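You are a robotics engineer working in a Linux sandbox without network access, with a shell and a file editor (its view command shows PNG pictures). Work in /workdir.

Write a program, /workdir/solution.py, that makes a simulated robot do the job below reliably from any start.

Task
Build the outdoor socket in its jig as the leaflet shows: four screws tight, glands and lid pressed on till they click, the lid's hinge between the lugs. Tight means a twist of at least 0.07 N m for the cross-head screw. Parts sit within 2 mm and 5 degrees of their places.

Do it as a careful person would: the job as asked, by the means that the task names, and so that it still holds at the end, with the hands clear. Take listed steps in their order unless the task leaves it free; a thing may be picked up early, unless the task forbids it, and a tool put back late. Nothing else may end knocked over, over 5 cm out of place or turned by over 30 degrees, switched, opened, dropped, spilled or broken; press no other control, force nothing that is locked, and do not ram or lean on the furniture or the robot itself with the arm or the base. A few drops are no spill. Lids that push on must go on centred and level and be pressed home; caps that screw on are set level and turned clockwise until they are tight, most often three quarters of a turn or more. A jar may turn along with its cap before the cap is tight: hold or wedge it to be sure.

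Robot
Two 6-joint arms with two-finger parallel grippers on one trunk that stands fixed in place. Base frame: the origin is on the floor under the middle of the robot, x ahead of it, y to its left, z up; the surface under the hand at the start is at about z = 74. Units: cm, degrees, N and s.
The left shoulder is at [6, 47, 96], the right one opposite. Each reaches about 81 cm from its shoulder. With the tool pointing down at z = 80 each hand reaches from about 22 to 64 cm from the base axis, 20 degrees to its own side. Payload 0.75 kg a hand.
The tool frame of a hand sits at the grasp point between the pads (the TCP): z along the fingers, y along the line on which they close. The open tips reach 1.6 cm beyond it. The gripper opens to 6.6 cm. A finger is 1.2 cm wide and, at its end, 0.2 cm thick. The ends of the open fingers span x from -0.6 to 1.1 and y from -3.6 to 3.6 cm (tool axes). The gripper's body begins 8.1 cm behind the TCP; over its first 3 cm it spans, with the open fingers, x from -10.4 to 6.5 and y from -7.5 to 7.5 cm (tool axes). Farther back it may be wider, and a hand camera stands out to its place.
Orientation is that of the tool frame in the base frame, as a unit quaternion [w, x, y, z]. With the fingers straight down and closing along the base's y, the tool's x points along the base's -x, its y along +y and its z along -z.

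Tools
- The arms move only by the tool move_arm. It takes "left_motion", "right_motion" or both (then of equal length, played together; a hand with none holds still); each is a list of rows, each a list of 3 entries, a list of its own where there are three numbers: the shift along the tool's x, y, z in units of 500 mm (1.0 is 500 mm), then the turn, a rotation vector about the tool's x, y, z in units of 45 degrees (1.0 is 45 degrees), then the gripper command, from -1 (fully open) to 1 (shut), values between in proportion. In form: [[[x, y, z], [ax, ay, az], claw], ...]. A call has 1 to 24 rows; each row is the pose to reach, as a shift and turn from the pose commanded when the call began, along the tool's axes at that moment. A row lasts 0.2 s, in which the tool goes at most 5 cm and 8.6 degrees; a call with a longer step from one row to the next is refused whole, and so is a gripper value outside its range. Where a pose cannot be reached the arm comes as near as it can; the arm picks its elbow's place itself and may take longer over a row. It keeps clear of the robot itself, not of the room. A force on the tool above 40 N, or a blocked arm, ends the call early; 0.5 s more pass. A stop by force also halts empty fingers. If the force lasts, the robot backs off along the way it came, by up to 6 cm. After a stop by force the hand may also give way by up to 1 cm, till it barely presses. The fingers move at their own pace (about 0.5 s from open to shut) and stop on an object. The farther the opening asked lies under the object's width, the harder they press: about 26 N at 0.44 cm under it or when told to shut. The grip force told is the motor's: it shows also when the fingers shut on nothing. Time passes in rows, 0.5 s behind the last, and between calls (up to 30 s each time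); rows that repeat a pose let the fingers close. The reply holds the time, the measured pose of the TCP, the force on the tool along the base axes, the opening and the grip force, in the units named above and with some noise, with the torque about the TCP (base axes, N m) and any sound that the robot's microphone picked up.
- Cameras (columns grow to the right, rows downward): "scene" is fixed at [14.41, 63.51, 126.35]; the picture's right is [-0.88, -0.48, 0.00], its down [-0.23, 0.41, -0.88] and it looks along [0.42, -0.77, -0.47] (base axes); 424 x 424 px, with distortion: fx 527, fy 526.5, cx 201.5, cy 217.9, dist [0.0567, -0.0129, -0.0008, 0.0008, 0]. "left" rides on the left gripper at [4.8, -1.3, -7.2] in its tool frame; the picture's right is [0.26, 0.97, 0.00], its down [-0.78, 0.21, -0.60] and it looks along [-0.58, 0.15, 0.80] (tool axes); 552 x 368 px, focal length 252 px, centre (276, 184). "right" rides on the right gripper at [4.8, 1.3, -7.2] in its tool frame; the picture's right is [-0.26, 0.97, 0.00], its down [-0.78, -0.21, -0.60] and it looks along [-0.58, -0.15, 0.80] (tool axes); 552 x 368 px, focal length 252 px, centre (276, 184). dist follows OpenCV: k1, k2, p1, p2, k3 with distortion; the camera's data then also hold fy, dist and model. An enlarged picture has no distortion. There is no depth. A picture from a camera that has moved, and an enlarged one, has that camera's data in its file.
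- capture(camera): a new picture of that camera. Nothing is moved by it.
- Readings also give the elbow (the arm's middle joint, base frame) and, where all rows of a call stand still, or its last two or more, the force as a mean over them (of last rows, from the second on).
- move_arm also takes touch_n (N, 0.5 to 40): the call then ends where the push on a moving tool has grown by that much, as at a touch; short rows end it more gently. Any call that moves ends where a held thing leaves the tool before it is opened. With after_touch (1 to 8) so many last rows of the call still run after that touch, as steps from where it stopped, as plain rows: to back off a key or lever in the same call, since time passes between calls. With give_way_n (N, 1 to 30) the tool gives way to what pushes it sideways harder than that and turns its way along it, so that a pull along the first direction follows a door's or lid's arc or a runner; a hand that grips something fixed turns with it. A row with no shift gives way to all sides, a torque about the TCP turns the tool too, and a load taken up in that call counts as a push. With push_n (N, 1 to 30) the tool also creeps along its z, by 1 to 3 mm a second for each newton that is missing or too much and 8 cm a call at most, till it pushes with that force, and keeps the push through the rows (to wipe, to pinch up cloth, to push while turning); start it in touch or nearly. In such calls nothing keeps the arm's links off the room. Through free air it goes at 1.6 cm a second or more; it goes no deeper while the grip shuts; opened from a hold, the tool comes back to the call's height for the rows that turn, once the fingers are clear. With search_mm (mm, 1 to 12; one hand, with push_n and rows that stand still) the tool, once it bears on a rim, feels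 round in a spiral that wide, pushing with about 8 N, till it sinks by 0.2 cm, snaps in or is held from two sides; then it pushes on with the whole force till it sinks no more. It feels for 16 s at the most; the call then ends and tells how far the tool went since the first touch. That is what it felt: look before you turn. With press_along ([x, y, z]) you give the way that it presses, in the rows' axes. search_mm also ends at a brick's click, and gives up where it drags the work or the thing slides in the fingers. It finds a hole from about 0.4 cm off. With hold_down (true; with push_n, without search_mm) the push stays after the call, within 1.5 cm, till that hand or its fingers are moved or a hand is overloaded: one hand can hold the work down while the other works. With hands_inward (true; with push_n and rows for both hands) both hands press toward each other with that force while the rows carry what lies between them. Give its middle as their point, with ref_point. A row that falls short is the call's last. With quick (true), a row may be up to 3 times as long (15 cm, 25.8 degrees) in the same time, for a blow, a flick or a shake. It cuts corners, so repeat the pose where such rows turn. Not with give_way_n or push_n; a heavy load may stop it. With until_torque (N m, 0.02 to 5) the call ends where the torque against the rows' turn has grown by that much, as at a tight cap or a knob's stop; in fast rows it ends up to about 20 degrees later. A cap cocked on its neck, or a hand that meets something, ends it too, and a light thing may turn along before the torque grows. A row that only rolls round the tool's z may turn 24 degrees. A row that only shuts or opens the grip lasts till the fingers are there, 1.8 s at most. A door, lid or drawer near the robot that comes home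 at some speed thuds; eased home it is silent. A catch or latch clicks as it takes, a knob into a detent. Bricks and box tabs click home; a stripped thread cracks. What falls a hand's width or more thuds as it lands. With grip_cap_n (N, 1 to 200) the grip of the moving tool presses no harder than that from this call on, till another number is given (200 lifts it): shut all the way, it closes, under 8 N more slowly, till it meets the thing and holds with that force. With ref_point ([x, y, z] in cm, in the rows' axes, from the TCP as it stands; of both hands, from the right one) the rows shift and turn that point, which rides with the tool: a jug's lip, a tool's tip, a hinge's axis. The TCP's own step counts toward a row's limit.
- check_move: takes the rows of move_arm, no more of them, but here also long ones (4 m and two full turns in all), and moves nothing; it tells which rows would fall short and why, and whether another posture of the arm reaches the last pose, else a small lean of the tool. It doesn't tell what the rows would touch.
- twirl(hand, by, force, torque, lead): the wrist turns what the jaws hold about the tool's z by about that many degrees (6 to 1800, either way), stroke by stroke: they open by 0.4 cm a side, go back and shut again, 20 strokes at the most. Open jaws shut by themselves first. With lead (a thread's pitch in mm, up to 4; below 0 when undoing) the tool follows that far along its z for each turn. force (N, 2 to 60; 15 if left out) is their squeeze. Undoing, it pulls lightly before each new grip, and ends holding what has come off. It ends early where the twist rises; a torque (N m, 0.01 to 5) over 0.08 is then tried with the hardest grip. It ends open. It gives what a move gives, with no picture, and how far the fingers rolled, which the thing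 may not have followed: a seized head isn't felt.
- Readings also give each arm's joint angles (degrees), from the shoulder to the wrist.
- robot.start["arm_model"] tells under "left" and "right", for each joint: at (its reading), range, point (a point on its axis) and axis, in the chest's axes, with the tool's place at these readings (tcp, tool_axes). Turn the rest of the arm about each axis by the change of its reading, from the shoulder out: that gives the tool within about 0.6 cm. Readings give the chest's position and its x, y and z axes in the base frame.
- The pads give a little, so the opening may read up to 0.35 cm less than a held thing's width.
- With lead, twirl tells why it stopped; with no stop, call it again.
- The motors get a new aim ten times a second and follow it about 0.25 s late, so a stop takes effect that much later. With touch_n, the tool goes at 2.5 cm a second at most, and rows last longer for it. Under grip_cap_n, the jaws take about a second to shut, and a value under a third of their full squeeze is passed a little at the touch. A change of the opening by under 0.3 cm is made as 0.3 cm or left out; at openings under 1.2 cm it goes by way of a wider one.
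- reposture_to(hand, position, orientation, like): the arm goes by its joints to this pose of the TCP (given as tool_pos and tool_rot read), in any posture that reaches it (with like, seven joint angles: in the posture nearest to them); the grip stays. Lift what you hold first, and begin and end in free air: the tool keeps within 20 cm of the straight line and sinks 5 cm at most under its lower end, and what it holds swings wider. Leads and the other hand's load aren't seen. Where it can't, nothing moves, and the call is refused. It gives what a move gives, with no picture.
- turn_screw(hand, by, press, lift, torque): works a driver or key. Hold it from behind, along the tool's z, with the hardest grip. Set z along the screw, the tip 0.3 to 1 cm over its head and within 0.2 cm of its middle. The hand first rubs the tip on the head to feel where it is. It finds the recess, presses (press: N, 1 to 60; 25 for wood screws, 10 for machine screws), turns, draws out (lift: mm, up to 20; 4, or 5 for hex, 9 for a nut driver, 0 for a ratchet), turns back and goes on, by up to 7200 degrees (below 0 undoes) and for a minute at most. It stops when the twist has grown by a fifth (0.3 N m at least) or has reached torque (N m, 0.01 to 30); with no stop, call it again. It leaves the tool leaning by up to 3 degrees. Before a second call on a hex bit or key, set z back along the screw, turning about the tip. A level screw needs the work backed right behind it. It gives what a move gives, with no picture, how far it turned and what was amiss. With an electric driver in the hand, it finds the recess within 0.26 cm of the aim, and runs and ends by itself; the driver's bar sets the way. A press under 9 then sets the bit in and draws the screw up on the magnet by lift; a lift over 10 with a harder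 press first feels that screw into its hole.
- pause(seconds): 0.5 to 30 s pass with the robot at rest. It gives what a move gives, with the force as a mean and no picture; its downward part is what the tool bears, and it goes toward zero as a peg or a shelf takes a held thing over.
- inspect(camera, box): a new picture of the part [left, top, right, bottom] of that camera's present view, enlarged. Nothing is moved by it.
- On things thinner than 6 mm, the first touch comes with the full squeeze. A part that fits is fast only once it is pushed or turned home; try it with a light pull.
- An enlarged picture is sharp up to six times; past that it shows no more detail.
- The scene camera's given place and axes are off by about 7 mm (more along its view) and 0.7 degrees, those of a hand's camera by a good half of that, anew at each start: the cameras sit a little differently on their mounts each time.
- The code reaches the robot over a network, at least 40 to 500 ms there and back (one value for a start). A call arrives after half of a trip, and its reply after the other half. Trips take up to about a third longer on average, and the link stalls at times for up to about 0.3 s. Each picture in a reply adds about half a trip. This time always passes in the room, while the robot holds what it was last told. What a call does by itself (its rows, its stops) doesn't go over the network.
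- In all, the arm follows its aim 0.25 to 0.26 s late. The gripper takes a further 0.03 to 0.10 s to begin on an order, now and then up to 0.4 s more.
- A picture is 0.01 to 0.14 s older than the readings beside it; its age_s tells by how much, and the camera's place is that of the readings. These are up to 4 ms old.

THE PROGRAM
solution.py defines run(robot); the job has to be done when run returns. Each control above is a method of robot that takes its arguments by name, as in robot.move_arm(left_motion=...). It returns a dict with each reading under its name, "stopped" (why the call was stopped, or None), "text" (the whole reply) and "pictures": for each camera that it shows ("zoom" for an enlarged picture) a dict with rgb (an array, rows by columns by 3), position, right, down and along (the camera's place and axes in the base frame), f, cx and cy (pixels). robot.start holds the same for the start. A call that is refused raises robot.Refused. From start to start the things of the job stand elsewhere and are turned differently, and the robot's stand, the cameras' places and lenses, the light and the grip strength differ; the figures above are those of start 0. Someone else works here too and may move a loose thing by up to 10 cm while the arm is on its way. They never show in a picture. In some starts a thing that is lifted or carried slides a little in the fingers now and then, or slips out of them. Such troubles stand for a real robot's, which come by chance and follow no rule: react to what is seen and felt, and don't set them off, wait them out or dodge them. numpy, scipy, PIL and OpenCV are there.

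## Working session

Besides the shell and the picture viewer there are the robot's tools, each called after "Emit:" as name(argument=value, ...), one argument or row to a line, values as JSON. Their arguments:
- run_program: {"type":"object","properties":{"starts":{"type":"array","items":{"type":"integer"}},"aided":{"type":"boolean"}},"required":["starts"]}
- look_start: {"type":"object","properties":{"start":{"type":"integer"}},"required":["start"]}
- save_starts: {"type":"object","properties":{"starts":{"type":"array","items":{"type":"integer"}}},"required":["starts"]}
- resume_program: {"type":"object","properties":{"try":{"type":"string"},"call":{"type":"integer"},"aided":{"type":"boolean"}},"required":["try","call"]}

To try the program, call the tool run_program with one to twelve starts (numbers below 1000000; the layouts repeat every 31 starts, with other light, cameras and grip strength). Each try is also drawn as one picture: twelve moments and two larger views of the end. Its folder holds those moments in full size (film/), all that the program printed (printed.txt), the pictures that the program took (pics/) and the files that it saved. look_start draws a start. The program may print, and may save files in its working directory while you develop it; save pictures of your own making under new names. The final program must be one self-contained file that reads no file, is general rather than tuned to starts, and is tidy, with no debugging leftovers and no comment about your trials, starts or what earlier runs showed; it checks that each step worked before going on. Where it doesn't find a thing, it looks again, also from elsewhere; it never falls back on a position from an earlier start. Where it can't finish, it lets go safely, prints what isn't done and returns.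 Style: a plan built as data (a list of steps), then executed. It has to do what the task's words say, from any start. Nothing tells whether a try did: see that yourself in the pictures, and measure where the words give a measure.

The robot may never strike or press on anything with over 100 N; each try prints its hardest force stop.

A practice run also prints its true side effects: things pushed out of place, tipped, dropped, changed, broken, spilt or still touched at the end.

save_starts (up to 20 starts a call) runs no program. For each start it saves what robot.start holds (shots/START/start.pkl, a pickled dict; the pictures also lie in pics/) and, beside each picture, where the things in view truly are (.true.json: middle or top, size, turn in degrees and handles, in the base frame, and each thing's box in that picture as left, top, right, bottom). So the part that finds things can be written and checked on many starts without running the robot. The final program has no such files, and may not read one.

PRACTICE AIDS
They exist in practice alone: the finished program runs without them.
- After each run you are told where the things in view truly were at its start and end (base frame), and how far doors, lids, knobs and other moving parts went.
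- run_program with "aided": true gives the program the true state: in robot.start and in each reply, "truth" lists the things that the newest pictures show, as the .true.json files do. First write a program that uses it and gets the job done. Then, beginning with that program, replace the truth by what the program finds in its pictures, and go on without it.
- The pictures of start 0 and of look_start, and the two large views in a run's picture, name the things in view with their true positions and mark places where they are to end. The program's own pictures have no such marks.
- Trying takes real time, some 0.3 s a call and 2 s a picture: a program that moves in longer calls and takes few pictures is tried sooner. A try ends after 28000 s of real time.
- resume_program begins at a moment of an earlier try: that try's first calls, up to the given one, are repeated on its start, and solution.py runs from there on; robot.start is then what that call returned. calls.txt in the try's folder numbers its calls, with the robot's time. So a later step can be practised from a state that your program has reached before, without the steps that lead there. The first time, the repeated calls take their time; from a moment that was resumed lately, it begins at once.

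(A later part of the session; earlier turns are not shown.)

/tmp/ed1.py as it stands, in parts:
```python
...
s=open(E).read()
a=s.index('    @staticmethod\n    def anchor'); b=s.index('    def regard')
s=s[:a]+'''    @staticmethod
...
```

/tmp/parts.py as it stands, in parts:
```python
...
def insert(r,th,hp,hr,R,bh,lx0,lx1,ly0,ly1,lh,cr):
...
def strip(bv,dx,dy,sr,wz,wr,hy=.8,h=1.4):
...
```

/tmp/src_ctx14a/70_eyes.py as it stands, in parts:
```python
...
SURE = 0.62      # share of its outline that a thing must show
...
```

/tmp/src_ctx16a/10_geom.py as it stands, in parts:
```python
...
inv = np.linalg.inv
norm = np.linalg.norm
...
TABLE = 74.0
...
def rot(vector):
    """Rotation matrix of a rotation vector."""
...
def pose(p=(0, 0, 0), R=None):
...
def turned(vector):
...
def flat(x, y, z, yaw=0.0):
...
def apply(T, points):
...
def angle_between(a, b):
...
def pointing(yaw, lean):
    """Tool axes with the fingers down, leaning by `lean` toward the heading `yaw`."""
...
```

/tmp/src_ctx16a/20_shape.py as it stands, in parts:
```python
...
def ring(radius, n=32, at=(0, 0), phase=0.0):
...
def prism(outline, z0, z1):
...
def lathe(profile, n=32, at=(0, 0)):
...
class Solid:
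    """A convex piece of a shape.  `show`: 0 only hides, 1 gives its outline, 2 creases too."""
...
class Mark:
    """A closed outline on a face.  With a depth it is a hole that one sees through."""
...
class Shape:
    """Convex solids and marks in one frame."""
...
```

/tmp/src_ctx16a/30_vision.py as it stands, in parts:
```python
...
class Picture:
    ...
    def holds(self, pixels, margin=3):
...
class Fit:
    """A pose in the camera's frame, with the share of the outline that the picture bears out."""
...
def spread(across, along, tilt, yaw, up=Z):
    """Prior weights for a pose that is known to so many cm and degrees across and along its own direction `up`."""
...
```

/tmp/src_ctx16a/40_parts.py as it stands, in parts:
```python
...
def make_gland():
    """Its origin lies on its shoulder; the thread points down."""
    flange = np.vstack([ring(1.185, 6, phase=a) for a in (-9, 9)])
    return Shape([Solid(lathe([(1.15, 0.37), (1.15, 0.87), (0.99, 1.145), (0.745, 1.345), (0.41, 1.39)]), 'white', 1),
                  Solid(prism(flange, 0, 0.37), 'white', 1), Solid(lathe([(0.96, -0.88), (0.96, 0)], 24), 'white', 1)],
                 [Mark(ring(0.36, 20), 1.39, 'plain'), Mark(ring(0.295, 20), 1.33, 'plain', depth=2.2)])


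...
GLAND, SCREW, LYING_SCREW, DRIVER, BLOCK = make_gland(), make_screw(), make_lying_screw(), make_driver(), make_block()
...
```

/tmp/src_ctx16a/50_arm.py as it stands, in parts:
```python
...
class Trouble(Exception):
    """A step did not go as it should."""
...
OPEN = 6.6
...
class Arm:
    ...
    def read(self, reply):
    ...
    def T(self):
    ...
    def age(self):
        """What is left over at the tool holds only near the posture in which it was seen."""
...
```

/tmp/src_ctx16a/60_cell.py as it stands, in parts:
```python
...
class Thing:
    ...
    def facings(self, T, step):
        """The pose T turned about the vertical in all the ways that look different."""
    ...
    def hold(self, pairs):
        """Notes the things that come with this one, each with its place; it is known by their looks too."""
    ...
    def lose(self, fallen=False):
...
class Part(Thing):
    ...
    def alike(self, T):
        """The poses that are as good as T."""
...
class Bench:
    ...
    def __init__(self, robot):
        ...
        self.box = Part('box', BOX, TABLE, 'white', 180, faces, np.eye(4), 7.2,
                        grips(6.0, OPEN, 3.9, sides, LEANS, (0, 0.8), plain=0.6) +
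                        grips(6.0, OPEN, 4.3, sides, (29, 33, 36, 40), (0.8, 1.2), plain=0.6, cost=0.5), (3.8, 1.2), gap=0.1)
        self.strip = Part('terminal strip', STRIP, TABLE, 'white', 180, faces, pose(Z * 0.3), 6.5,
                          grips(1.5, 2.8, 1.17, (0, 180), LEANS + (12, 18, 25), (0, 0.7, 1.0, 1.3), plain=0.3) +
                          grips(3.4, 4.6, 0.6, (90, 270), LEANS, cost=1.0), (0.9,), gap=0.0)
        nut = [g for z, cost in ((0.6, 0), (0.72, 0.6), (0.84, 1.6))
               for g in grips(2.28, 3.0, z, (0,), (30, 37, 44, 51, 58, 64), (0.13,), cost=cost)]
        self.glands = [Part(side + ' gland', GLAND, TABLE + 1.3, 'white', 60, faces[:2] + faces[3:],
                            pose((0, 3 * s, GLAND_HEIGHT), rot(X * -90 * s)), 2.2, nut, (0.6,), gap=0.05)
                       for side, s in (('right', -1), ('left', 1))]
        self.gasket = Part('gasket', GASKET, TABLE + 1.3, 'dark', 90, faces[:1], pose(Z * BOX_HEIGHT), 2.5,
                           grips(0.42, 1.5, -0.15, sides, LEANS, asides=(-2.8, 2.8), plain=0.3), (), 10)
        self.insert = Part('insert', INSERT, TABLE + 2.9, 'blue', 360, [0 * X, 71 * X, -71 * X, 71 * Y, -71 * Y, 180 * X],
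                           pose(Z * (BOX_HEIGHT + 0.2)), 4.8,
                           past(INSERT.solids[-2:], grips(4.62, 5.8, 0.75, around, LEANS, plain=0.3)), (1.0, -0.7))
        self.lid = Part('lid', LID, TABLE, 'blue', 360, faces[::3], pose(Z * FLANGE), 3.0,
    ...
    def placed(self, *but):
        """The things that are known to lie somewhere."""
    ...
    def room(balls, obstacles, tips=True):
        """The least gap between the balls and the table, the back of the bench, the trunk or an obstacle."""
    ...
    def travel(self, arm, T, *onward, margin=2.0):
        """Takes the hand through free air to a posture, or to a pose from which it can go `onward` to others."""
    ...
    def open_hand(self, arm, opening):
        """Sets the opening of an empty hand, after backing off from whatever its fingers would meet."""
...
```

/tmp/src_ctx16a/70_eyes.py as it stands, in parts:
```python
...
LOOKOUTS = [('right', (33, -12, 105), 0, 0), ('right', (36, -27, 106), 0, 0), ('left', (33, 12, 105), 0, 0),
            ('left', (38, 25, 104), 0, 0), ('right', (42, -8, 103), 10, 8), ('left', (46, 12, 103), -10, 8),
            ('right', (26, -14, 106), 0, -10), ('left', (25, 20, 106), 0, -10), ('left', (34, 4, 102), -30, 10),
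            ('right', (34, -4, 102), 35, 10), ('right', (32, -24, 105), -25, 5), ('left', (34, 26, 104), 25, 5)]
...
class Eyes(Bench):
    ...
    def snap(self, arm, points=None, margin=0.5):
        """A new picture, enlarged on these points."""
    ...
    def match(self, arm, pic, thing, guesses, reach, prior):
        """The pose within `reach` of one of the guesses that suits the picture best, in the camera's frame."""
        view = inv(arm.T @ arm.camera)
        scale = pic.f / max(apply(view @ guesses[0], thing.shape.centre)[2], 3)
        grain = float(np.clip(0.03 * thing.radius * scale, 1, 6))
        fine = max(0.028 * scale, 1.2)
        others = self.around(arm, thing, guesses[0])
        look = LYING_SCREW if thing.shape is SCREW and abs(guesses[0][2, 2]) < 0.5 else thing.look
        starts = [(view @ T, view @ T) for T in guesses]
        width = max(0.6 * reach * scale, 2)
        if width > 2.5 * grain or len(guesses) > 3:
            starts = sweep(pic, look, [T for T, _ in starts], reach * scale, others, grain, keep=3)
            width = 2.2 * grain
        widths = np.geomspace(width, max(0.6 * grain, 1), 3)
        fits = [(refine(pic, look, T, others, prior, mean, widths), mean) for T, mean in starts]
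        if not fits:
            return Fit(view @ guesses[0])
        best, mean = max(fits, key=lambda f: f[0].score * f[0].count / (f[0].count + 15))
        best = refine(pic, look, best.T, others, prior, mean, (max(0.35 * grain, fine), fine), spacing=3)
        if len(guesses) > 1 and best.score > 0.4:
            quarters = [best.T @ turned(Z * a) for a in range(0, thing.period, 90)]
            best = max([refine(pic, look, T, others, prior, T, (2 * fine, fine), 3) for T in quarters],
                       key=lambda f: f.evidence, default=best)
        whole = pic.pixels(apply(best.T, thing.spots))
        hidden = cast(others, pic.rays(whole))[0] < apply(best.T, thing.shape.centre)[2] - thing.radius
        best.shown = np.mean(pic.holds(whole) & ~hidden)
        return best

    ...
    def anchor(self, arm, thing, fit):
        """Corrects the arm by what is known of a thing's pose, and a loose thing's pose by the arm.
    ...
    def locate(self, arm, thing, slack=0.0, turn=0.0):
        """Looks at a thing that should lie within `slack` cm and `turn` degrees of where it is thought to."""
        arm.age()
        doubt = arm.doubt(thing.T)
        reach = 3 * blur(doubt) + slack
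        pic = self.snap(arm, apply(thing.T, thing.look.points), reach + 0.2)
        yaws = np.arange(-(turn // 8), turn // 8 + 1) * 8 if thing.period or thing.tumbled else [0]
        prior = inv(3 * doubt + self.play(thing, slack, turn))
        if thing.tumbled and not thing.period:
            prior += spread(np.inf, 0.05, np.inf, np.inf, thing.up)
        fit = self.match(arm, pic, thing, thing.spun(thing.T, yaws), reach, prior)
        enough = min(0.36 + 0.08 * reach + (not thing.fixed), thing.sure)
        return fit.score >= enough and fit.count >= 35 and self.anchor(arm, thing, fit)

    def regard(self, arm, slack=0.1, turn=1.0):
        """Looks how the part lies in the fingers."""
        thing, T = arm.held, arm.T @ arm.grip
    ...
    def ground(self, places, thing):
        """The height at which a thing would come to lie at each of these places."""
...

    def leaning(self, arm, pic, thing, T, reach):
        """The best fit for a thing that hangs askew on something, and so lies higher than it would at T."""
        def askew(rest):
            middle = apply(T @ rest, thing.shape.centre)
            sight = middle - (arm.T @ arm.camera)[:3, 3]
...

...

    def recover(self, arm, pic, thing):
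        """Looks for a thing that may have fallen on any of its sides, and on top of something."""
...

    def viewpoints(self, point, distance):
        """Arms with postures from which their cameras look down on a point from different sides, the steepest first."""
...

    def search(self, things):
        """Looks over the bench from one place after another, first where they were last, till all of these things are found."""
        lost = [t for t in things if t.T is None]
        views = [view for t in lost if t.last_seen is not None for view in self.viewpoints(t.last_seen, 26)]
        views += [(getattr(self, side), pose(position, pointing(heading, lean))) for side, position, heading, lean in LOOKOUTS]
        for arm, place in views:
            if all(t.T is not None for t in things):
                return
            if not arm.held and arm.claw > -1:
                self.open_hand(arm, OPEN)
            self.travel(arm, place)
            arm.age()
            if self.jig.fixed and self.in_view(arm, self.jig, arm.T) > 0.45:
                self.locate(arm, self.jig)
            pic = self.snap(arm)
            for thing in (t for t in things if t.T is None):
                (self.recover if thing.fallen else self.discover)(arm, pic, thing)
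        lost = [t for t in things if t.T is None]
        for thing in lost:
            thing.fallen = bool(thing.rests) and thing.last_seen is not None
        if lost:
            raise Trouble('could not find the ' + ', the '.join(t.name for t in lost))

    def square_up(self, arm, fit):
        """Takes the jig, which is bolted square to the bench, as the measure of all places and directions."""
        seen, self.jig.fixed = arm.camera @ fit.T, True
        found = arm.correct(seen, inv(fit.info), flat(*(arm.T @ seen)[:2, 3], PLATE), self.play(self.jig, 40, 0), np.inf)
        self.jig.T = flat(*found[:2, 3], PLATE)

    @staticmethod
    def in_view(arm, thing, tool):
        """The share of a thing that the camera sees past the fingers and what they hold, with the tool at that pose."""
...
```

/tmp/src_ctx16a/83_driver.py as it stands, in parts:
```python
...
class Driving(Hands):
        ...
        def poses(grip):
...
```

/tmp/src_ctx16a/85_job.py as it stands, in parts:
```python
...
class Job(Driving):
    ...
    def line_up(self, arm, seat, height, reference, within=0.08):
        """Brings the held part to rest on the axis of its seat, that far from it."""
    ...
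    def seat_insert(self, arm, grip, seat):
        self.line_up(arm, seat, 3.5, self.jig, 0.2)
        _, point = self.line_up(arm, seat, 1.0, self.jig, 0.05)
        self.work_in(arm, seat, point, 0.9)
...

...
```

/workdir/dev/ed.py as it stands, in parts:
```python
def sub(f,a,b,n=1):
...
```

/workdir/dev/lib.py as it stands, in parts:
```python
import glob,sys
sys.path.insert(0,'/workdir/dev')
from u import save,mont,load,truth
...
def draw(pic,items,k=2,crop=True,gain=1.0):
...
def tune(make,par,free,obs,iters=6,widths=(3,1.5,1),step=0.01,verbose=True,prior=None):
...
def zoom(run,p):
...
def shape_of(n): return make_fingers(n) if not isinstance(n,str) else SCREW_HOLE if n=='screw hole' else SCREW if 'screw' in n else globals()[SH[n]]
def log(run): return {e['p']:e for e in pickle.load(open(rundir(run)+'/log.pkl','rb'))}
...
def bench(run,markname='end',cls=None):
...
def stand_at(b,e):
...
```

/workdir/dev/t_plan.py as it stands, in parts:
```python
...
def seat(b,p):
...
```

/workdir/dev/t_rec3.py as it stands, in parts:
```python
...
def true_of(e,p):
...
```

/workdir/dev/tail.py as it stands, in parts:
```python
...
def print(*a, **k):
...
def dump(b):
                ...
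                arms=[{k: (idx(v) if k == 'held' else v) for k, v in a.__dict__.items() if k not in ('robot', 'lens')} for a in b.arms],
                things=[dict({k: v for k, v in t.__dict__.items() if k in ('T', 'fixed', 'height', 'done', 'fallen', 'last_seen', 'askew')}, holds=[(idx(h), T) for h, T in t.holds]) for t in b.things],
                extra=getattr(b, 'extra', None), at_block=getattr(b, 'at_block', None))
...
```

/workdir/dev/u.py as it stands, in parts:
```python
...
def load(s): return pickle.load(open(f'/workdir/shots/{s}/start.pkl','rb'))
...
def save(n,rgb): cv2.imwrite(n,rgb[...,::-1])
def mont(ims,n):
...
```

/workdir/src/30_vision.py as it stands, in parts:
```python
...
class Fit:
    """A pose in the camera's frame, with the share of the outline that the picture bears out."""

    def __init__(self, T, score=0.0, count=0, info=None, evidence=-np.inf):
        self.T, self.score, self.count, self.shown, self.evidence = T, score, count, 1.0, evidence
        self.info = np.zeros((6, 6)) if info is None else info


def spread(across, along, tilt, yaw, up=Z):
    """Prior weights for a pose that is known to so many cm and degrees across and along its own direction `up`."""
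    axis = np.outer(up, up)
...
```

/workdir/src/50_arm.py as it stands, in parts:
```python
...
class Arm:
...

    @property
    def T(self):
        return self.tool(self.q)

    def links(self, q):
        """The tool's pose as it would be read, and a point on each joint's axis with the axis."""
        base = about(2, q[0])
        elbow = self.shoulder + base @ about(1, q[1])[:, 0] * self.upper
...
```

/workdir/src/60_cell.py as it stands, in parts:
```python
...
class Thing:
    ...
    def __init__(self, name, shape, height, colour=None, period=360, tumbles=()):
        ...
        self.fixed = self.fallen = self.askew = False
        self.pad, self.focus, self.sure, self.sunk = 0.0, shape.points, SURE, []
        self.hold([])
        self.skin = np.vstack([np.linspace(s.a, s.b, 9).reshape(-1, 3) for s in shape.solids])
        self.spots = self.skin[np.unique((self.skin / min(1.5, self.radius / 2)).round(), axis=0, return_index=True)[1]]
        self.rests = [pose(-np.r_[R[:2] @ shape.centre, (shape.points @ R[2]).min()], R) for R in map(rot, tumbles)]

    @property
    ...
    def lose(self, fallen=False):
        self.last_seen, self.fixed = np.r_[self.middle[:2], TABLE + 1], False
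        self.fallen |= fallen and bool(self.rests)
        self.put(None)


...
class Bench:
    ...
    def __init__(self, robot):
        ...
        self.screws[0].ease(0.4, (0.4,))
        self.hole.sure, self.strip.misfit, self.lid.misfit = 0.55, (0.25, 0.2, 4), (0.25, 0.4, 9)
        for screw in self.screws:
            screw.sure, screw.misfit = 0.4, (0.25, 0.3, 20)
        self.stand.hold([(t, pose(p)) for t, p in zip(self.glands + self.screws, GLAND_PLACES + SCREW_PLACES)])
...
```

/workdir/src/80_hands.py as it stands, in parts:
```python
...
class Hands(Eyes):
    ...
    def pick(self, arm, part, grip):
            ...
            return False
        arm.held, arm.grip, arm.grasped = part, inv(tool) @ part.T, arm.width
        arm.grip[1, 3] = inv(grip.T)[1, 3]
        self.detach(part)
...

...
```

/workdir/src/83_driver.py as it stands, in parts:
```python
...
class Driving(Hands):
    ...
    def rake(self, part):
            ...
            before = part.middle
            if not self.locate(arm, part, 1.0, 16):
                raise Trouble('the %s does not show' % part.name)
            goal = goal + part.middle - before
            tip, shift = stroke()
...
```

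View /tmp/a.png

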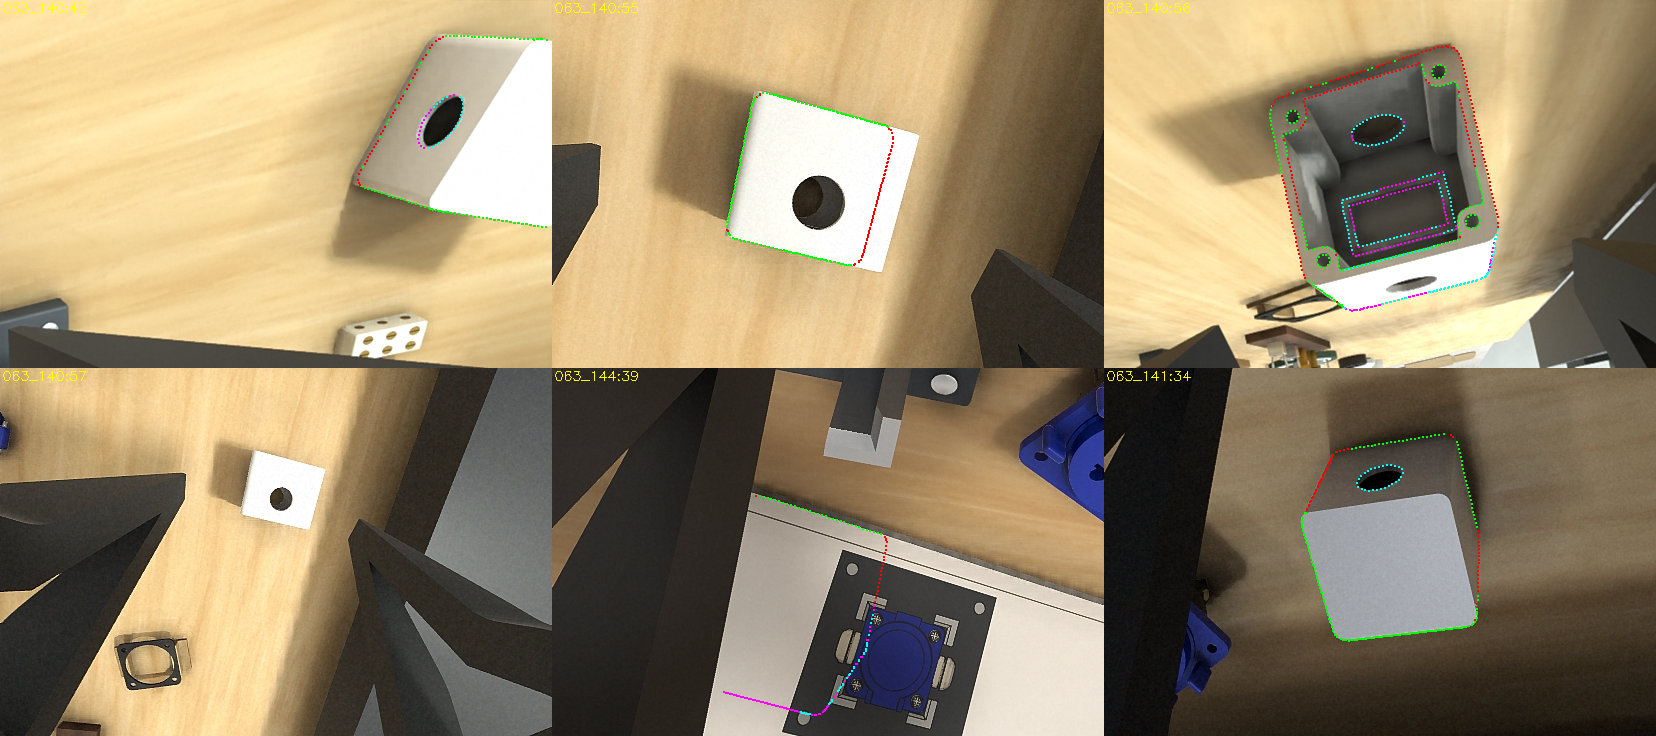

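```bash
cd /workdir; export OMP_NUM_THREADS=1 OPENBLAS_NUM_THREADS=1; python3 dev/vv.py 4 0.75 063_136:94r 063_136:101r 063_136:104r 063_136:107r 063_142:84r 063_142:87r 063_142:90r 063_142:95r 063_143:69r 063_146:93r 063_138:83r 063_140:201r
```

```text
(no output)
```

View /tmp/a.png

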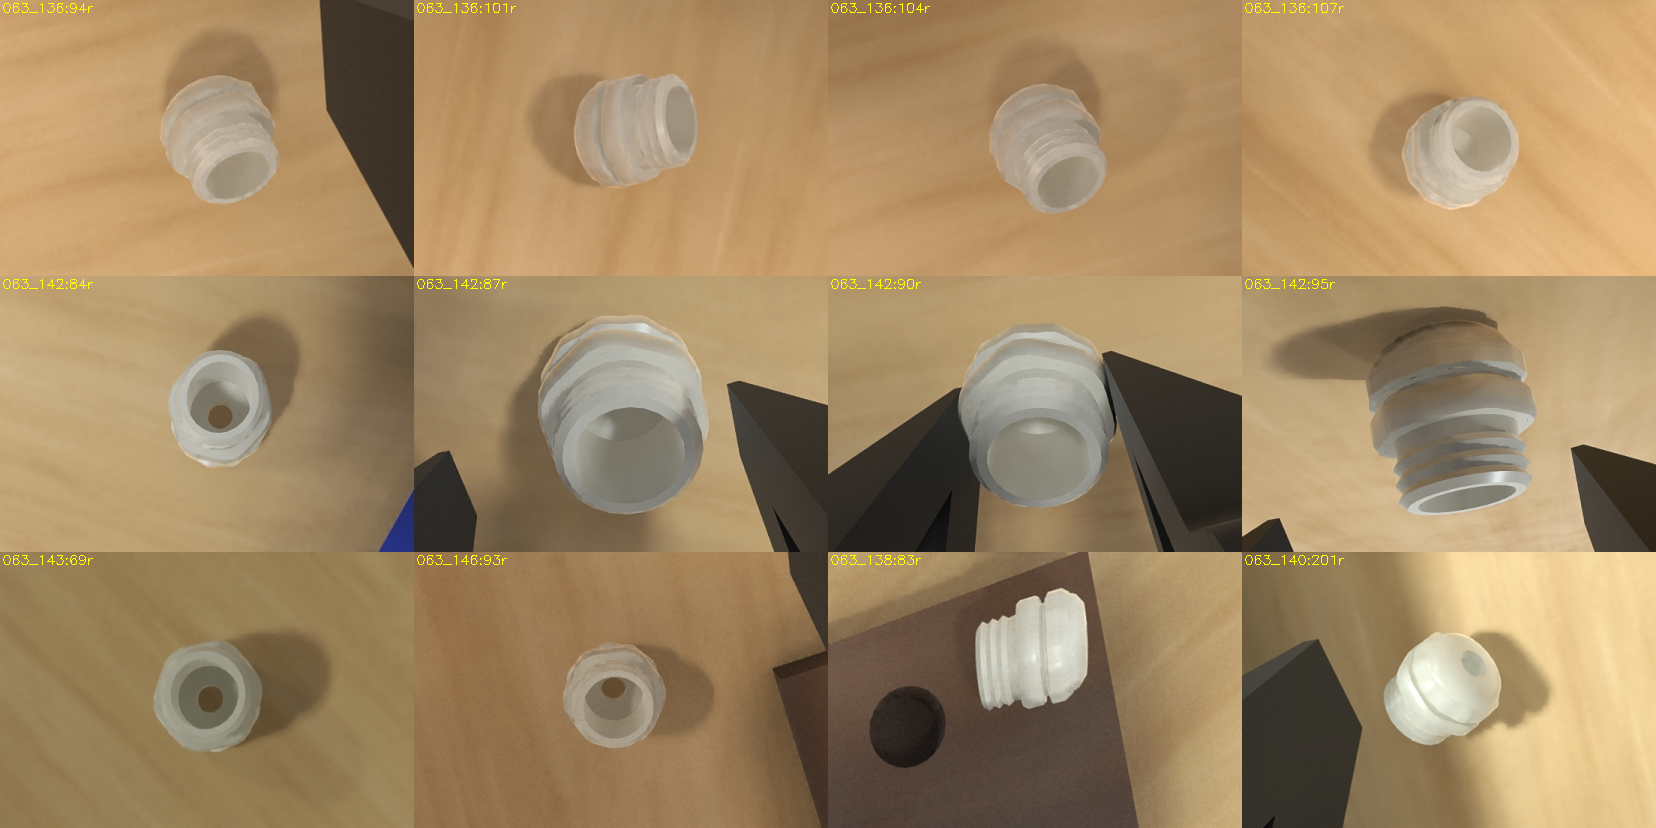

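```bash
cd /workdir; export OMP_NUM_THREADS=1 OPENBLAS_NUM_THREADS=1; cat > /tmp/p.py <<'E'
import sys; sys.path.insert(0,'/workdir/dev')
from ed import sub
sub('src/40_parts.py',"""[Mark(ring(0.36, 20), 1.39, 'plain'), Mark(ring(0.295, 20), 1.33, 'plain', depth=2.2)])""",
"""[Mark(ring(0.36, 20), 1.39, 'plain'), Mark(ring(0.295, 20), 1.33, 'plain', depth=2.2),
                  Mark(ring(0.7, 24), 0.88, 'hole', turned(X * 180))])""")
sub('src/60_cell.py',"""'white', 60, faces[:2] + faces[3:],""","""'white', 60, np.outer((0, 69, 91, 136, 180), X),""")
sub('src/85_job.py',"""self.line_up(arm, seat, 1.0, self.jig, 0.05)""","""self.line_up(arm, seat, 2.0, self.jig, 0.05)""")
E
cat dev/ed.py; python3 /tmp/p.py; cat > /tmp/t.py <<'E'
import sys; sys.path.insert(0,'/workdir/dev')
from lib import *
def mk(r=0.7,zm=0.88,rt=0.96,zt=-0.88,ch=0.0):
    flange = np.vstack([ring(1.185, 6, phase=a) for a in (-9, 9)])
    return Shape([Solid(lathe([(1.15, 0.37), (1.15, 0.87), (0.99, 1.145), (0.745, 1.345), (0.41, 1.39)]), 'white', 1),
                  Solid(prism(flange, 0, 0.37), 'white', 1), Solid(lathe([(rt, zt), (rt, 0)], 24), 'white', 1)],
                 [Mark(ring(0.36, 20), 1.39, 'plain'), Mark(ring(0.295, 20), 1.33, 'plain', depth=2.2),Mark(ring(r, 24), zm, 'hole', turned(X * 180))])
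obs=[]; ims=[]
for run,ps in (('063_start136',(94,101,104,107)),('063_start142',(84,87,90,95)),('063_start143',(69,)),('063_start146',(93,)),('063_start138',(83,)),('063_start140',(201,))):
    L=log(run); b=bench(run); t=b.glands[0]; t.hold([])
    for p in ps:
        e=L[p]; pic=zoom(run,p); arm=stand_at(b,e); others=[(shape_of(n),T) for n,T in e['others']]; b.around=lambda *a:others
        c=apply(e['cam']@e['T'],t.shape.centre); T=flat(c[0],c[1],TABLE+1.3*(p==83)); 
        fits=[b.match(arm,pic,t,t.facings(T@r,12),1.4,spread(2,.13 if p not in (87,90,95) else 1,1.5,10,r[2,:3])) for r in t.rests]
        print(run,p,' | '.join('%.2f n%3d e%4.0f'%(f.score,f.count,f.evidence) for f in fits))
        f=max(fits,key=lambda f:f.evidence); obs.append([pic,f.T,others]); ims.append(draw(pic,[(GLAND,f.T)]+others,1))
save('/tmp/a.png',mont(ims,6))
tune(mk,dict(r=.7,zm=.88,rt=.96,zt=-.88),['r','zm','rt','zt'],obs,widths=(2.5,1.5))
E
python3 /tmp/t.py
```

```text
def sub(f,a,b,n=1):
    f='/workdir/src/'+f if '/' not in f else f
    if not f.endswith('.py'): f+='.py'
    s=open(f).read(); assert a in s,(f,a); open(f,'w').write(s.replace(a,b,n))
063_start136 94 0.51 n282 e  18 | 0.76 n227 e  69 | 0.49 n185 e  24 | 0.79 n265 e 113 | 0.36 n368 e  -8
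063_start136 101 0.35 n255 e -16 | 0.70 n231 e  58 | 0.77 n220 e  70 | 0.76 n257 e 102 | 0.24 n281 e -34
063_start136 104 0.54 n274 e  23 | 0.76 n225 e  69 | 0.46 n179 e  19 | 0.80 n265 e 115 | 0.37 n384 e  -8
063_start136 107 0.39 n252 e  -7 | 0.52 n175 e  28 | 0.47 n211 e  25 | 0.70 n296 e  95 | 0.28 n304 e -26
063_start142 84 0.72 n274 e  74 | 0.46 n218 e  13 | 0.47 n175 e  21 | 0.35 n274 e  -2 | 0.82 n343 e 138
063_start142 87 0.56 n398 e  45 | 0.68 n382 e  72 | 0.50 n257 e  36 | 0.52 n331 e  54 | 0.67 n460 e 142
063_start142 90 0.37 n360 e -13 | 0.28 n158 e -12 | 0.59 n259 e  39 | 0.57 n229 e  50 | 0.62 n361 e  93
063_start142 95 0.39 n243 e -12 | 0.28 n133 e -19 | 0.30 n118 e  -4 | 0.51 n156 e   9 | 0.38 n271 e  19
063_start143 69 0.75 n311 e 103 | 0.50 n229 e  26 | 0.34 n182 e  -3 | 0.36 n274 e   1 | 0.81 n386 e 137
063_start146 93 0.71 n247 e  64 | 0.45 n213 e  10 | 0.39 n166 e   7 | 0.44 n263 e  21 | 0.83 n301 e 131
063_start138 83 0.37 n261 e  -9 | 0.84 n184 e  89 | 0.65 n182 e  54 | 0.34 n310 e  -5 | 0.25 n309 e -30
063_start140 201 0.55 n219 e  29 | 0.90 n222 e  97 | 0.76 n207 e  65 | 0.54 n233 e  43 | 0.56 n284 e  60
{'r': 0.698, 'zm': 1.016, 'rt': 0.957, 'zt': -0.892} 
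 sd [0.001 0.004 0.001 0.002] 
 scores [0.85 0.82 0.85 0.76 0.81 0.64 0.64 0.31 0.8  0.84 0.85 0.92]
```

View /tmp/a.png

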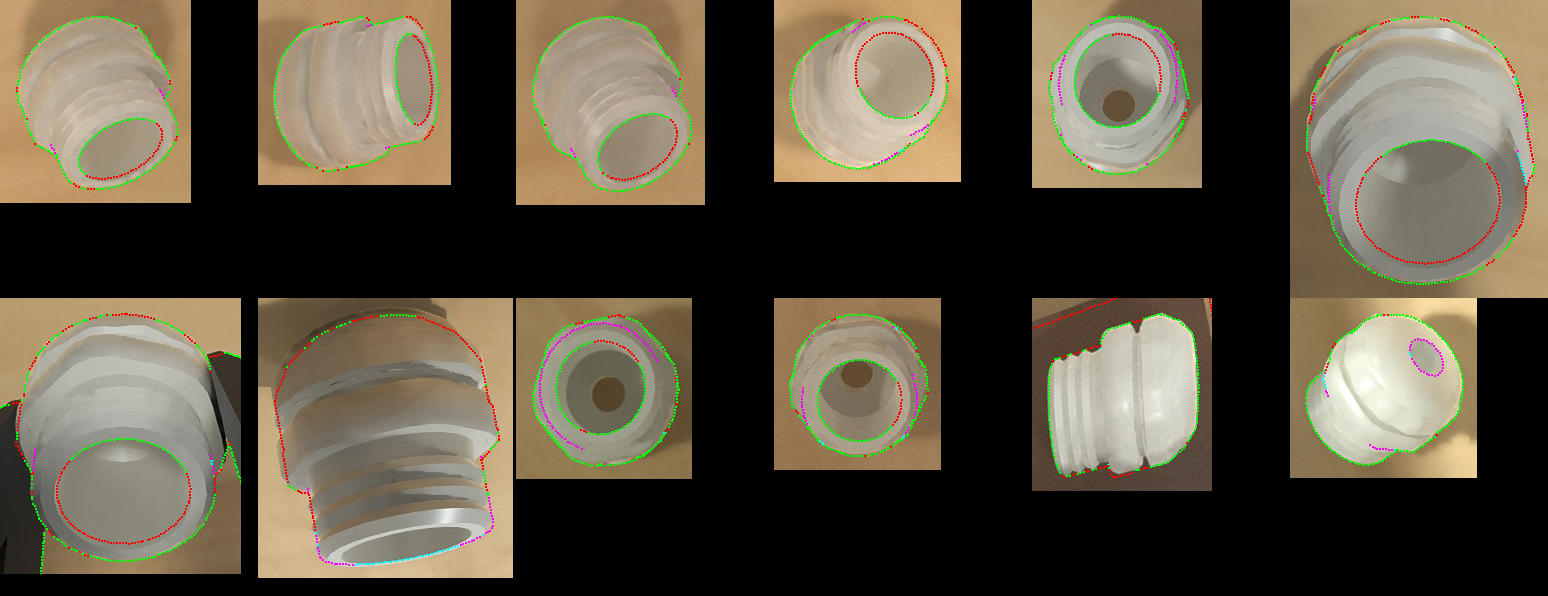

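```bash
cd /workdir; export OMP_NUM_THREADS=1 OPENBLAS_NUM_THREADS=1; cat > /tmp/p.py <<'E'
import sys; sys.path.insert(0,'/workdir/dev')
from ed import sub
sub('src/40_parts.py',"""Solid(prism(flange, 0, 0.37), 'white', 1), Solid(lathe([(0.96, -0.88), (0.96, 0)], 24), 'white', 1)],""",
"""Solid(prism(flange, 0, 0.37), 'white', 1), Solid(lathe([(0.84, -1.0), (0.96, -0.88), (0.96, 0)], 24), 'white', 1)],""")
sub('src/40_parts.py',"Mark(ring(0.7, 24), 0.88, 'hole'","Mark(ring(0.7, 24), 1.0, 'hole'")
E
python3 /tmp/p.py; cat > dev/t_rec4.py <<'E'
# re-fit all distinct recover() pictures with the present models; saves /tmp/rec4_<pat>.pkl
import sys; sys.path.insert(0,'/workdir/dev')
from lib import *
from t_rec3 import true_of
rows=[]
for pat in sys.argv[1:]:
    for d in sorted(glob.glob('/workdir/runs/%s*'%pat)):
        try: L=pickle.load(open(d+'/log.pkl','rb'))
        except Exception: continue
        run=d.split('/')[-1]; b=bench(run); rad={t.name:t for t in b.things}; by={}; done=set()
        for e in L:
            t=rad.get(e['name'])
            if t and len(e['guesses'])>=1 and abs(e['reach']-1-0.3*t.radius)<0.03 and t.rests and 'camera' in e: by.setdefault(e['p'],[]).append(e)
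        for p,es in by.items():
            e=es[0]; t=rad[e['name']]
            if len(es)<len(t.rests)-2: continue
            g=e['guesses'][0]; c=apply(g,t.shape.centre); z=apply(g,t.shape.points)[:,2].min()
            key=(e['name'],)+tuple(np.round(c[:2]/3))+tuple(np.round(e['cam'][:3,3]/8))
            if key in done or len(done)>40: continue
            done.add(key); pic=zoom(run,p); arm=stand_at(b,e); t.hold([]); others=[(shape_of(n),T) for n,T in e['others']]; b.around=lambda *a:others
            T=flat(c[0],c[1],round(z,1)); reach=1+.3*t.radius
            fits=[b.match(arm,pic,t,t.facings(T@r,12),reach,spread(2,t.radius**2/20,1.5,10,r[2,:3])) for r in t.rests+t.sunk]
            f=max(fits,key=lambda f:f.evidence); W=e['cam']@f.T; m=apply(W,t.shape.centre); tr=true_of(e,m)
            err=norm(m-tr['centre']) if tr else 99; tilt=angle_between(W[:3,2],Z); scale=pic.f/apply(f.T,t.shape.centre)[2]
            ok=err<1.3 and abs(tilt-(tr.get('tilt') or 0))<15
            rows.append(dict(run=run,p=p,name=e['name'],score=f.score,n=f.count,ev=f.evidence,shown=f.shown,size=t.radius*scale,err=err,ok=ok,tilt=tilt,true=tr and tr.get('tilt'),m=m))
pickle.dump(rows,open('/tmp/rec4_%s.pkl'%sys.argv[1],'wb'))
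E
(time python3 dev/t_rec4.py 063_start13 063_start140 063_start141) 2>&1 | tail -4 & (time python3 dev/t_rec4.py 063_start142 063_start143 063_start144 063_start145 063_start146 063_start147 062 061 060) 2>&1 | tail -4; wait
```

```text
real	2m6.109s
user	2m0.131s
sys	0m3.266s

real	4m19.358s
user	4m12.423s
sys	0m3.576s
```

```bash
cd /workdir; cat > /tmp/t.py <<'E'
import pickle,glob,numpy as np,collections
R=[r for f in glob.glob('/tmp/rec4_*.pkl') for r in pickle.load(open(f,'rb'))]
by=collections.defaultdict(list)
for r in R: by[r['name'].split()[-1] if 'screw' not in r['name'] else 'screw'].append(r)
for k,rs in by.items():
    m=lambda r:r['ev']/r['size']
    print('==',k,len(rs))
    print(' right:',' '.join('%.2f/%.2f'%(m(r),r['score'])+('' if r['shown']>.6 else 's') for r in sorted(rs,key=m) if r['ok']))
    print(' near, wrong:',' '.join('%.2f/%.2f(%s:%d t%.0f/%s)'%(m(r),r['score'],r['run'][9:],r['p'],r['tilt'],r['true'])+('' if r['shown']>.6 else 's') for r in sorted(rs,key=m) if not r['ok'] and r['err']<3))
    print(' false:',' '.join('%.2f/%.2f(%s:%d)'%(m(r),r['score'],r['run'][9:],r['p'])+('' if r['shown']>.6 else 's') for r in sorted(rs,key=m)[::-1] if r['err']>=3)[:420])
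E
python3 /tmp/t.py
```

```text
== box 37
 right: 0.93/0.77 1.52/0.79 1.77/0.99 2.52/0.89 2.72/0.93 2.89/0.92 3.02/0.84 3.33/0.95 3.40/0.95 3.42/0.94
 near, wrong: -0.27/0.23(25:65 t174/48) 0.96/0.65(25:53 t170/48)
 false: 0.74/0.77(25:43) 0.61/0.64(25:66) 0.52/0.54(25:47) 0.50/0.55(136:28) 0.47/0.53(25:57) 0.44/0.48(25:50) 0.43/0.57(140:35) 0.41/0.58(140:36)s 0.39/0.70(144:32)s 0.32/0.52(25:60) 0.27/0.64(144:39) 0.22/0.38(25:58) 0.22/0.54(140:39)s 0.03/0.37(25:64) -0.01/0.34(25:49) -0.03/0.26(144:38) -0.08/0.32(136:29) -0.19/0.11(136:25)s -0.21/0.26(25:48) -0.39/0.19(144:36) -0.40/0.12(144:37) -0.50/0.15(144:33) -0.58/0.20(140:38) -0.
== gland 139
 right: 0.79/0.75 0.89/0.79 1.05/0.82 1.09/0.84 1.13/0.73 1.15/0.88 1.17/0.90 1.20/0.88 1.22/0.73 1.26/0.76 1.26/0.87 1.29/0.75 1.30/0.75 1.34/0.76 1.37/0.78 1.40/0.79 1.40/0.78 1.43/0.82 1.45/0.90 1.46/0.87 1.48/0.81 1.49/0.87 1.49/0.85 1.49/0.86 1.50/0.81 1.60/0.82 1.64/0.85 1.65/0.85 1.90/0.88
 near, wrong: -0.10/0.28(136:147 t91/90) -0.02/0.33(145:86 t136/90) 1.41/0.94(147:89 t2/0)
 false: 0.39/0.78(146:154) 0.37/0.67(146:136) 0.32/0.99(136:98)s 0.30/0.96(136:134)s 0.28/0.96(2:79)s 0.25/0.67(146:130) 0.24/0.42(2:85) 0.23/0.53(136:123) 0.23/0.80(136:141)s 0.23/0.67(145:129) 0.21/0.46(146:127) 0.21/0.58(2:80) 0.18/0.47(2:89) 0.17/0.43(145:105) 0.16/0.48(145:94) 0.16/0.42(146:135) 0.16/0.48(146:150) 0.15/0.40(145:83) 0.14/0.42(145:132) 0.11/0.52(2:90)s 0.09/1.00(145:102)s 0.09/0.42(136:95) 0.08/0.44(145:9
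== strip 54
 right: 1.63/0.90 2.00/0.94 2.06/0.96 2.09/0.97 2.13/0.97 2.16/0.99 2.17/0.98 2.18/1.00 2.19/1.00 2.35/1.00 2.35/0.99
 near, wrong: 1.54/0.98(147:39 t95/90) 1.65/0.99(147:47 t90/90)
 false: 0.28/0.53(141:71) 0.28/0.61(141:115) 0.26/0.58(141:85) 0.23/0.98(141:64)s 0.21/0.59(141:91) 0.18/0.46(141:105) 0.07/0.39(141:76) 0.05/0.39(141:74) 0.03/0.37(141:62) -0.02/0.34(141:101) -0.02/0.33(141:61)s -0.03/0.42(141:93) -0.04/0.19(141:112)s -0.04/0.30(141:102) -0.04/0.36(141:87) -0.06/0.31(146:47) -0.07/0.28(141:95) -0.07/0.20(141:92) -0.08/0.30(141:67) -0.09/0.19(141:60) -0.10/0.37(141:109) -0.10/0.24(141:99) -0
== gasket 17
 right: 1.96/0.85 2.00/0.92 2.16/0.96 2.28/0.93 2.35/0.95 2.36/0.96 2.42/0.97 2.42/0.98 2.47/0.98 2.52/0.99
 near, wrong: 1.11/0.99(23:98 t0/0)s 2.11/0.98(23:102 t0/0) 2.24/0.94(23:85 t1/0) 2.37/0.96(147:121 t1/0)
 false: -0.07/0.17(23:101) -0.08/0.27(23:96) -0.34/0.11(23:97)
== insert 17
 right: 0.90/0.56 1.32/0.90 1.54/0.86 1.63/0.86 1.91/0.85 2.01/0.88 2.12/0.92 2.42/0.95 2.44/0.96 2.47/0.91 2.49/0.96 2.57/0.86
 near, wrong: 0.40/0.42(6:124 t3/158) 2.39/0.90(7:110 t0/0) 2.77/0.96(147:149 t0/0)
 false: 0.22/0.71(139:203) 0.04/0.38(137:192)
== screw 97
 right: 0.16/0.47 0.22/0.51 0.45/0.62 0.53/0.67 0.55/0.69 0.78/0.86 0.92/0.89
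 near, wrong: 0.04/0.53(138:292 t81/0) 0.08/0.45(138:269 t81/0) 0.17/0.45(138:267 t81/0) 0.25/0.51(138:261 t80/0) 0.50/0.71(137:262 t0/17) 0.65/0.73(147:185 t78/81) 0.70/0.75(147:177 t80/81) 0.83/0.83(131:184 t79/81)
 false: 0.51/0.64(137:331) 0.48/0.62(137:352) 0.26/0.52(138:300) 0.23/0.49(28:242) 0.23/0.48(138:287) 0.22/0.44(28:227) 0.22/0.47(28:255) 0.22/1.00(28:221) 0.19/0.47(138:279) 0.19/0.47(138:285) 0.18/0.79(28:241) 0.18/0.45(138:275) 0.17/0.44(137:346) 0.16/0.45(138:281) 0.16/0.44(138:270) 0.14/0.60(28:265) 0.13/0.43(138:294) 0.12/0.42(138:280) 0.12/0.71(137:306)s 0.11/0.39(28:256) 0.11/0.63(28:211)s 0.10/0.41(138:255) 0.10/0.4
== lid 2
 right: 1.20/0.89
 near, wrong: 1.20/0.89(147:263 t2/0)
 false: 
```

```bash
cd /workdir; export OMP_NUM_THREADS=1 OPENBLAS_NUM_THREADS=1; cat > /tmp/p.py <<'E'
import sys,re; sys.path.insert(0,'/workdir/dev')
from ed import sub
sub('30_vision','''    """A pose in the camera's frame, with the share of the outline that the picture bears out."""

    def __init__(self, T, score=0.0, count=0, info=None, evidence=-np.inf):
        self.T, self.score, self.count, self.shown, self.evidence = T, score, count, 1.0, evidence
''','''    """A pose in the camera's frame, with the share of the outline that the picture bears out.

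    `evidence` counts the points that are borne out beyond chance; `merit` is that against the thing's size.
    """

    def __init__(self, T, score=0.0, count=0, info=None, evidence=-np.inf):
        self.T, self.score, self.count, self.evidence = T, score, count, evidence
        self.shown, self.merit = 1.0, -np.inf
''')
sub('60_cell','''        self.pad, self.focus, self.sure, self.sunk = 0.0, shape.points, SURE, []
''','''        self.pad, self.focus, self.sunk = 0.0, shape.points, []
        self.clarity, self.losses = SURE, 0
''')
sub('60_cell','''    @property
    def middle(self):''','''    @property
    def sure(self):
        """The share of its outline that it must show: less each time that it is lost."""
        return max(self.clarity * 0.85 ** self.losses, 0.32)

    @property
    def middle(self):''')
sub('60_cell','''        self.fallen |= fallen and bool(self.rests)
''','''        self.fallen |= fallen and bool(self.rests)
        self.losses += 1
''')
sub('60_cell','self.hole.sure, self.strip.misfit','self.hole.clarity, self.strip.misfit')
sub('60_cell','screw.sure, screw.misfit','screw.clarity, screw.misfit')
sub('60_cell','''        self.rests = [pose(-np.r_[R[:2] @ shape.centre, (shape.points @ R[2]).min()], R) for R in map(rot, tumbles)]
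''','''        self.rests = [self.resting(turn) for turn in tumbles]

    def resting(self, turn):
        """Its pose when it is turned so and lies on the ground with its middle over the origin."""
        R = rot(turn)
        return pose(-np.r_[R[:2] @ self.shape.centre, (self.shape.points @ R[2]).min()], R)
''')
sub('70_eyes','''        best.shown = np.mean(pic.holds(whole) & ~hidden)
''','''        best.shown, best.merit = np.mean(pic.holds(whole) & ~hidden), best.evidence / (thing.radius * scale)
''')
s=open('src/70_eyes.py').read()
a=s.index('    def leaning('); b=s.index('    def viewpoints(')
s=s[:a]+'''    def leaning(self, arm, pic, thing, poses, reach):
        """The best fit for a thing that hangs askew on something, and so lies higher than it would in one of these poses."""
        def askew(T):
            middle = apply(T, thing.shape.centre)
            sight = middle - (arm.T @ arm.camera)[:3, 3]
            return [pose(middle + sight / sight[2] * 0.4 * thing.radius, rot(np.r_[tilt, 0])) @ pose(-middle) @ F
                    for tilt in np.vstack([ring(15, 6), ring(32, 10)]) for F in thing.facings(T, 18)]

        prior = spread(2, 2, 12, 12)
        fit = max((self.match(arm, pic, thing, askew(T), reach, prior) for T in poses), key=lambda f: f.evidence)
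        seen, centre = arm.T @ arm.camera @ fit.T, thing.shape.centre
        sides = [seen @ pose(centre, R) @ pose(-centre) for R in Rotation.create_group('O').as_matrix()] * (thing is self.box)
        return max([fit] + [self.match(arm, pic, thing, [side], 0.6, prior) for side in sides], key=lambda f: f.evidence)

    def lying(self, arm, thing, spot, rests):
        """Looks how a thing lies near a spot.  Gives the best fit, and which of these rests it is in, unless it is askew."""
        def clear(fit):
            return fit.evidence > 0.42 * fit.count and fit.shown > 0.6 and fit.merit > 1.2 * thing.clarity

        reach = 1 + 0.3 * thing.radius
        pic = self.snap(arm, apply(spot, prism(ring(thing.radius, 8), 0, thing.radius)), reach)
        fits = [(self.match(arm, pic, thing, thing.facings(spot @ rest, 12), reach,
                            spread(2, thing.radius ** 2 / 20, 1.5, 10, rest[2, :3])), rest) for rest in rests]
        fit, rest = max(fits, key=lambda f: f[0].evidence)
        beside = self.room(np.array([[*spot[:2, 3], TABLE + 1, 0]]), self.placed(), False) < 0.8 * thing.radius
        if beside and not clear(fit):
            askew = self.leaning(arm, pic, thing, [spot @ rest for rest in rests], reach)
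            if clear(askew) and askew.evidence > fit.evidence + 0.05 * askew.count:
                return askew, None
        return fit, rest

    def recover(self, arm, pic, thing):
        """Looks for a part that may have fallen on any of its sides, on top of something or into its seat.

        If it does not show well enough, gives the place that is worth a better look, if any.
        """
        def middle(fit):
            return apply(arm.T @ arm.camera @ fit.T, thing.shape.centre)

        seat, thing.askew = self.jig.T @ thing.seat, True
        spots = [(spot, thing.rests + thing.sunk) for spot in self.spots(arm, pic, thing)]
        if seat[2, 2] > 0.9 and norm((seat[:3, 3] - thing.last_seen)[:2]) < 10:
            spots.insert(1, (seat, [np.eye(4)]))
        best, rest = Fit(np.eye(4)), None
        for spot, rests in spots:
            fit, found = self.lying(arm, thing, spot, rests)
            twin = any(t.shape is thing.shape and norm(t.middle - middle(fit)) < 0.7 * thing.radius for t in self.placed())
            if fit.merit > best.merit and not twin:
                best, rest = fit, None if spot is seat else found
            if best.merit > 2 * thing.clarity:
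                break
        if best.merit < 1.2 * thing.sure or best.shown < 0.6:
            return middle(best) if best.merit > 0.5 * thing.sure else None
        thing.T = seen = arm.T @ arm.camera @ best.T
        if rest is not None:
            rest = max(thing.alike(rest), key=lambda alike: alike[2, :3] @ seen[2, :3])
            height = min(TABLE, *self.ground(thing.middle[None, :2], thing), key=lambda z: abs(z + rest[2, 3] - seen[2, 3]))
            thing.T = pose(Z * height) @ rest
            self.anchor(arm, thing, best)
        return None

'''+s[b:]
a=s.index('    def search('); b=s.index('    def square_up(')
s=s[:a]+'''    def search(self, things):
        """Looks over the bench from one place after another, first where they were last, till all of these things are found."""
        def lost():
            return [t for t in things if t.T is None]

        places = [t.last_seen for t in lost() if t.last_seen is not None]
        views = [view for place in places for view in self.viewpoints(place, 26)]
        views += [(getattr(self, side), pose(position, pointing(heading, lean))) for side, position, heading, lean in LOOKOUTS]
        while views and lost():
            arm, view = views.pop(0)
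            if not arm.held and arm.claw > -1:
                self.open_hand(arm, OPEN)
            self.travel(arm, view)
            arm.age()
            if self.jig.fixed and self.in_view(arm, self.jig, arm.T) > 0.45:
                self.locate(arm, self.jig)
            pic = self.snap(arm)
            for thing in (t for t in things if t.T is None):
                hint = (self.recover if thing.fallen else self.discover)(arm, pic, thing)
                if hint is not None and len(places) < 5 and all(norm(hint - place) > 4 for place in places[1:]):
                    places.append(hint)
                    views[:0] = self.viewpoints(hint, 19)
        for thing in lost():
            thing.fallen = bool(thing.rests) and thing.last_seen is not None
            thing.losses += 1
        if lost():
            raise Trouble('could not find the ' + ', the '.join(t.name for t in lost()))

'''+s[b:]
s=s.replace('''                    self.anchor(arm, thing, fit)
                return True
        return False
''','''                    self.anchor(arm, thing, fit)
                return
''')
open('src/70_eyes.py','w').write(s)
sub('80_hands','''        arm.held, arm.grip, arm.grasped = part, inv(tool) @ part.T, arm.width
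''','''        arm.held, arm.grip, arm.grasped, part.losses = part, inv(tool) @ part.T, arm.width, 0
''')
sub('83_driver','''            if not self.locate(arm, part, 1.0, 16):
                raise''','''            if not self.locate(arm, part, 1.0, 16):
                part.lose()
                raise''')
E
python3 /tmp/p.py; sed -i "s/'last_seen', 'askew')/'last_seen', 'askew', 'losses')/" dev/tail.py; grep -n "\.sure" src/*.py | cut -c1-170
```

```text
src/70_eyes.py:132:        enough = min(0.36 + 0.08 * reach + (not thing.fixed), thing.sure)
src/70_eyes.py:270:        if best.merit < 1.2 * thing.sure or best.shown < 0.6:
src/70_eyes.py:271:            return middle(best) if best.merit > 0.5 * thing.sure else None
src/85_job.py:128:        if fit.score < min(part.sure, 0.55) or fit.count < 60:
```

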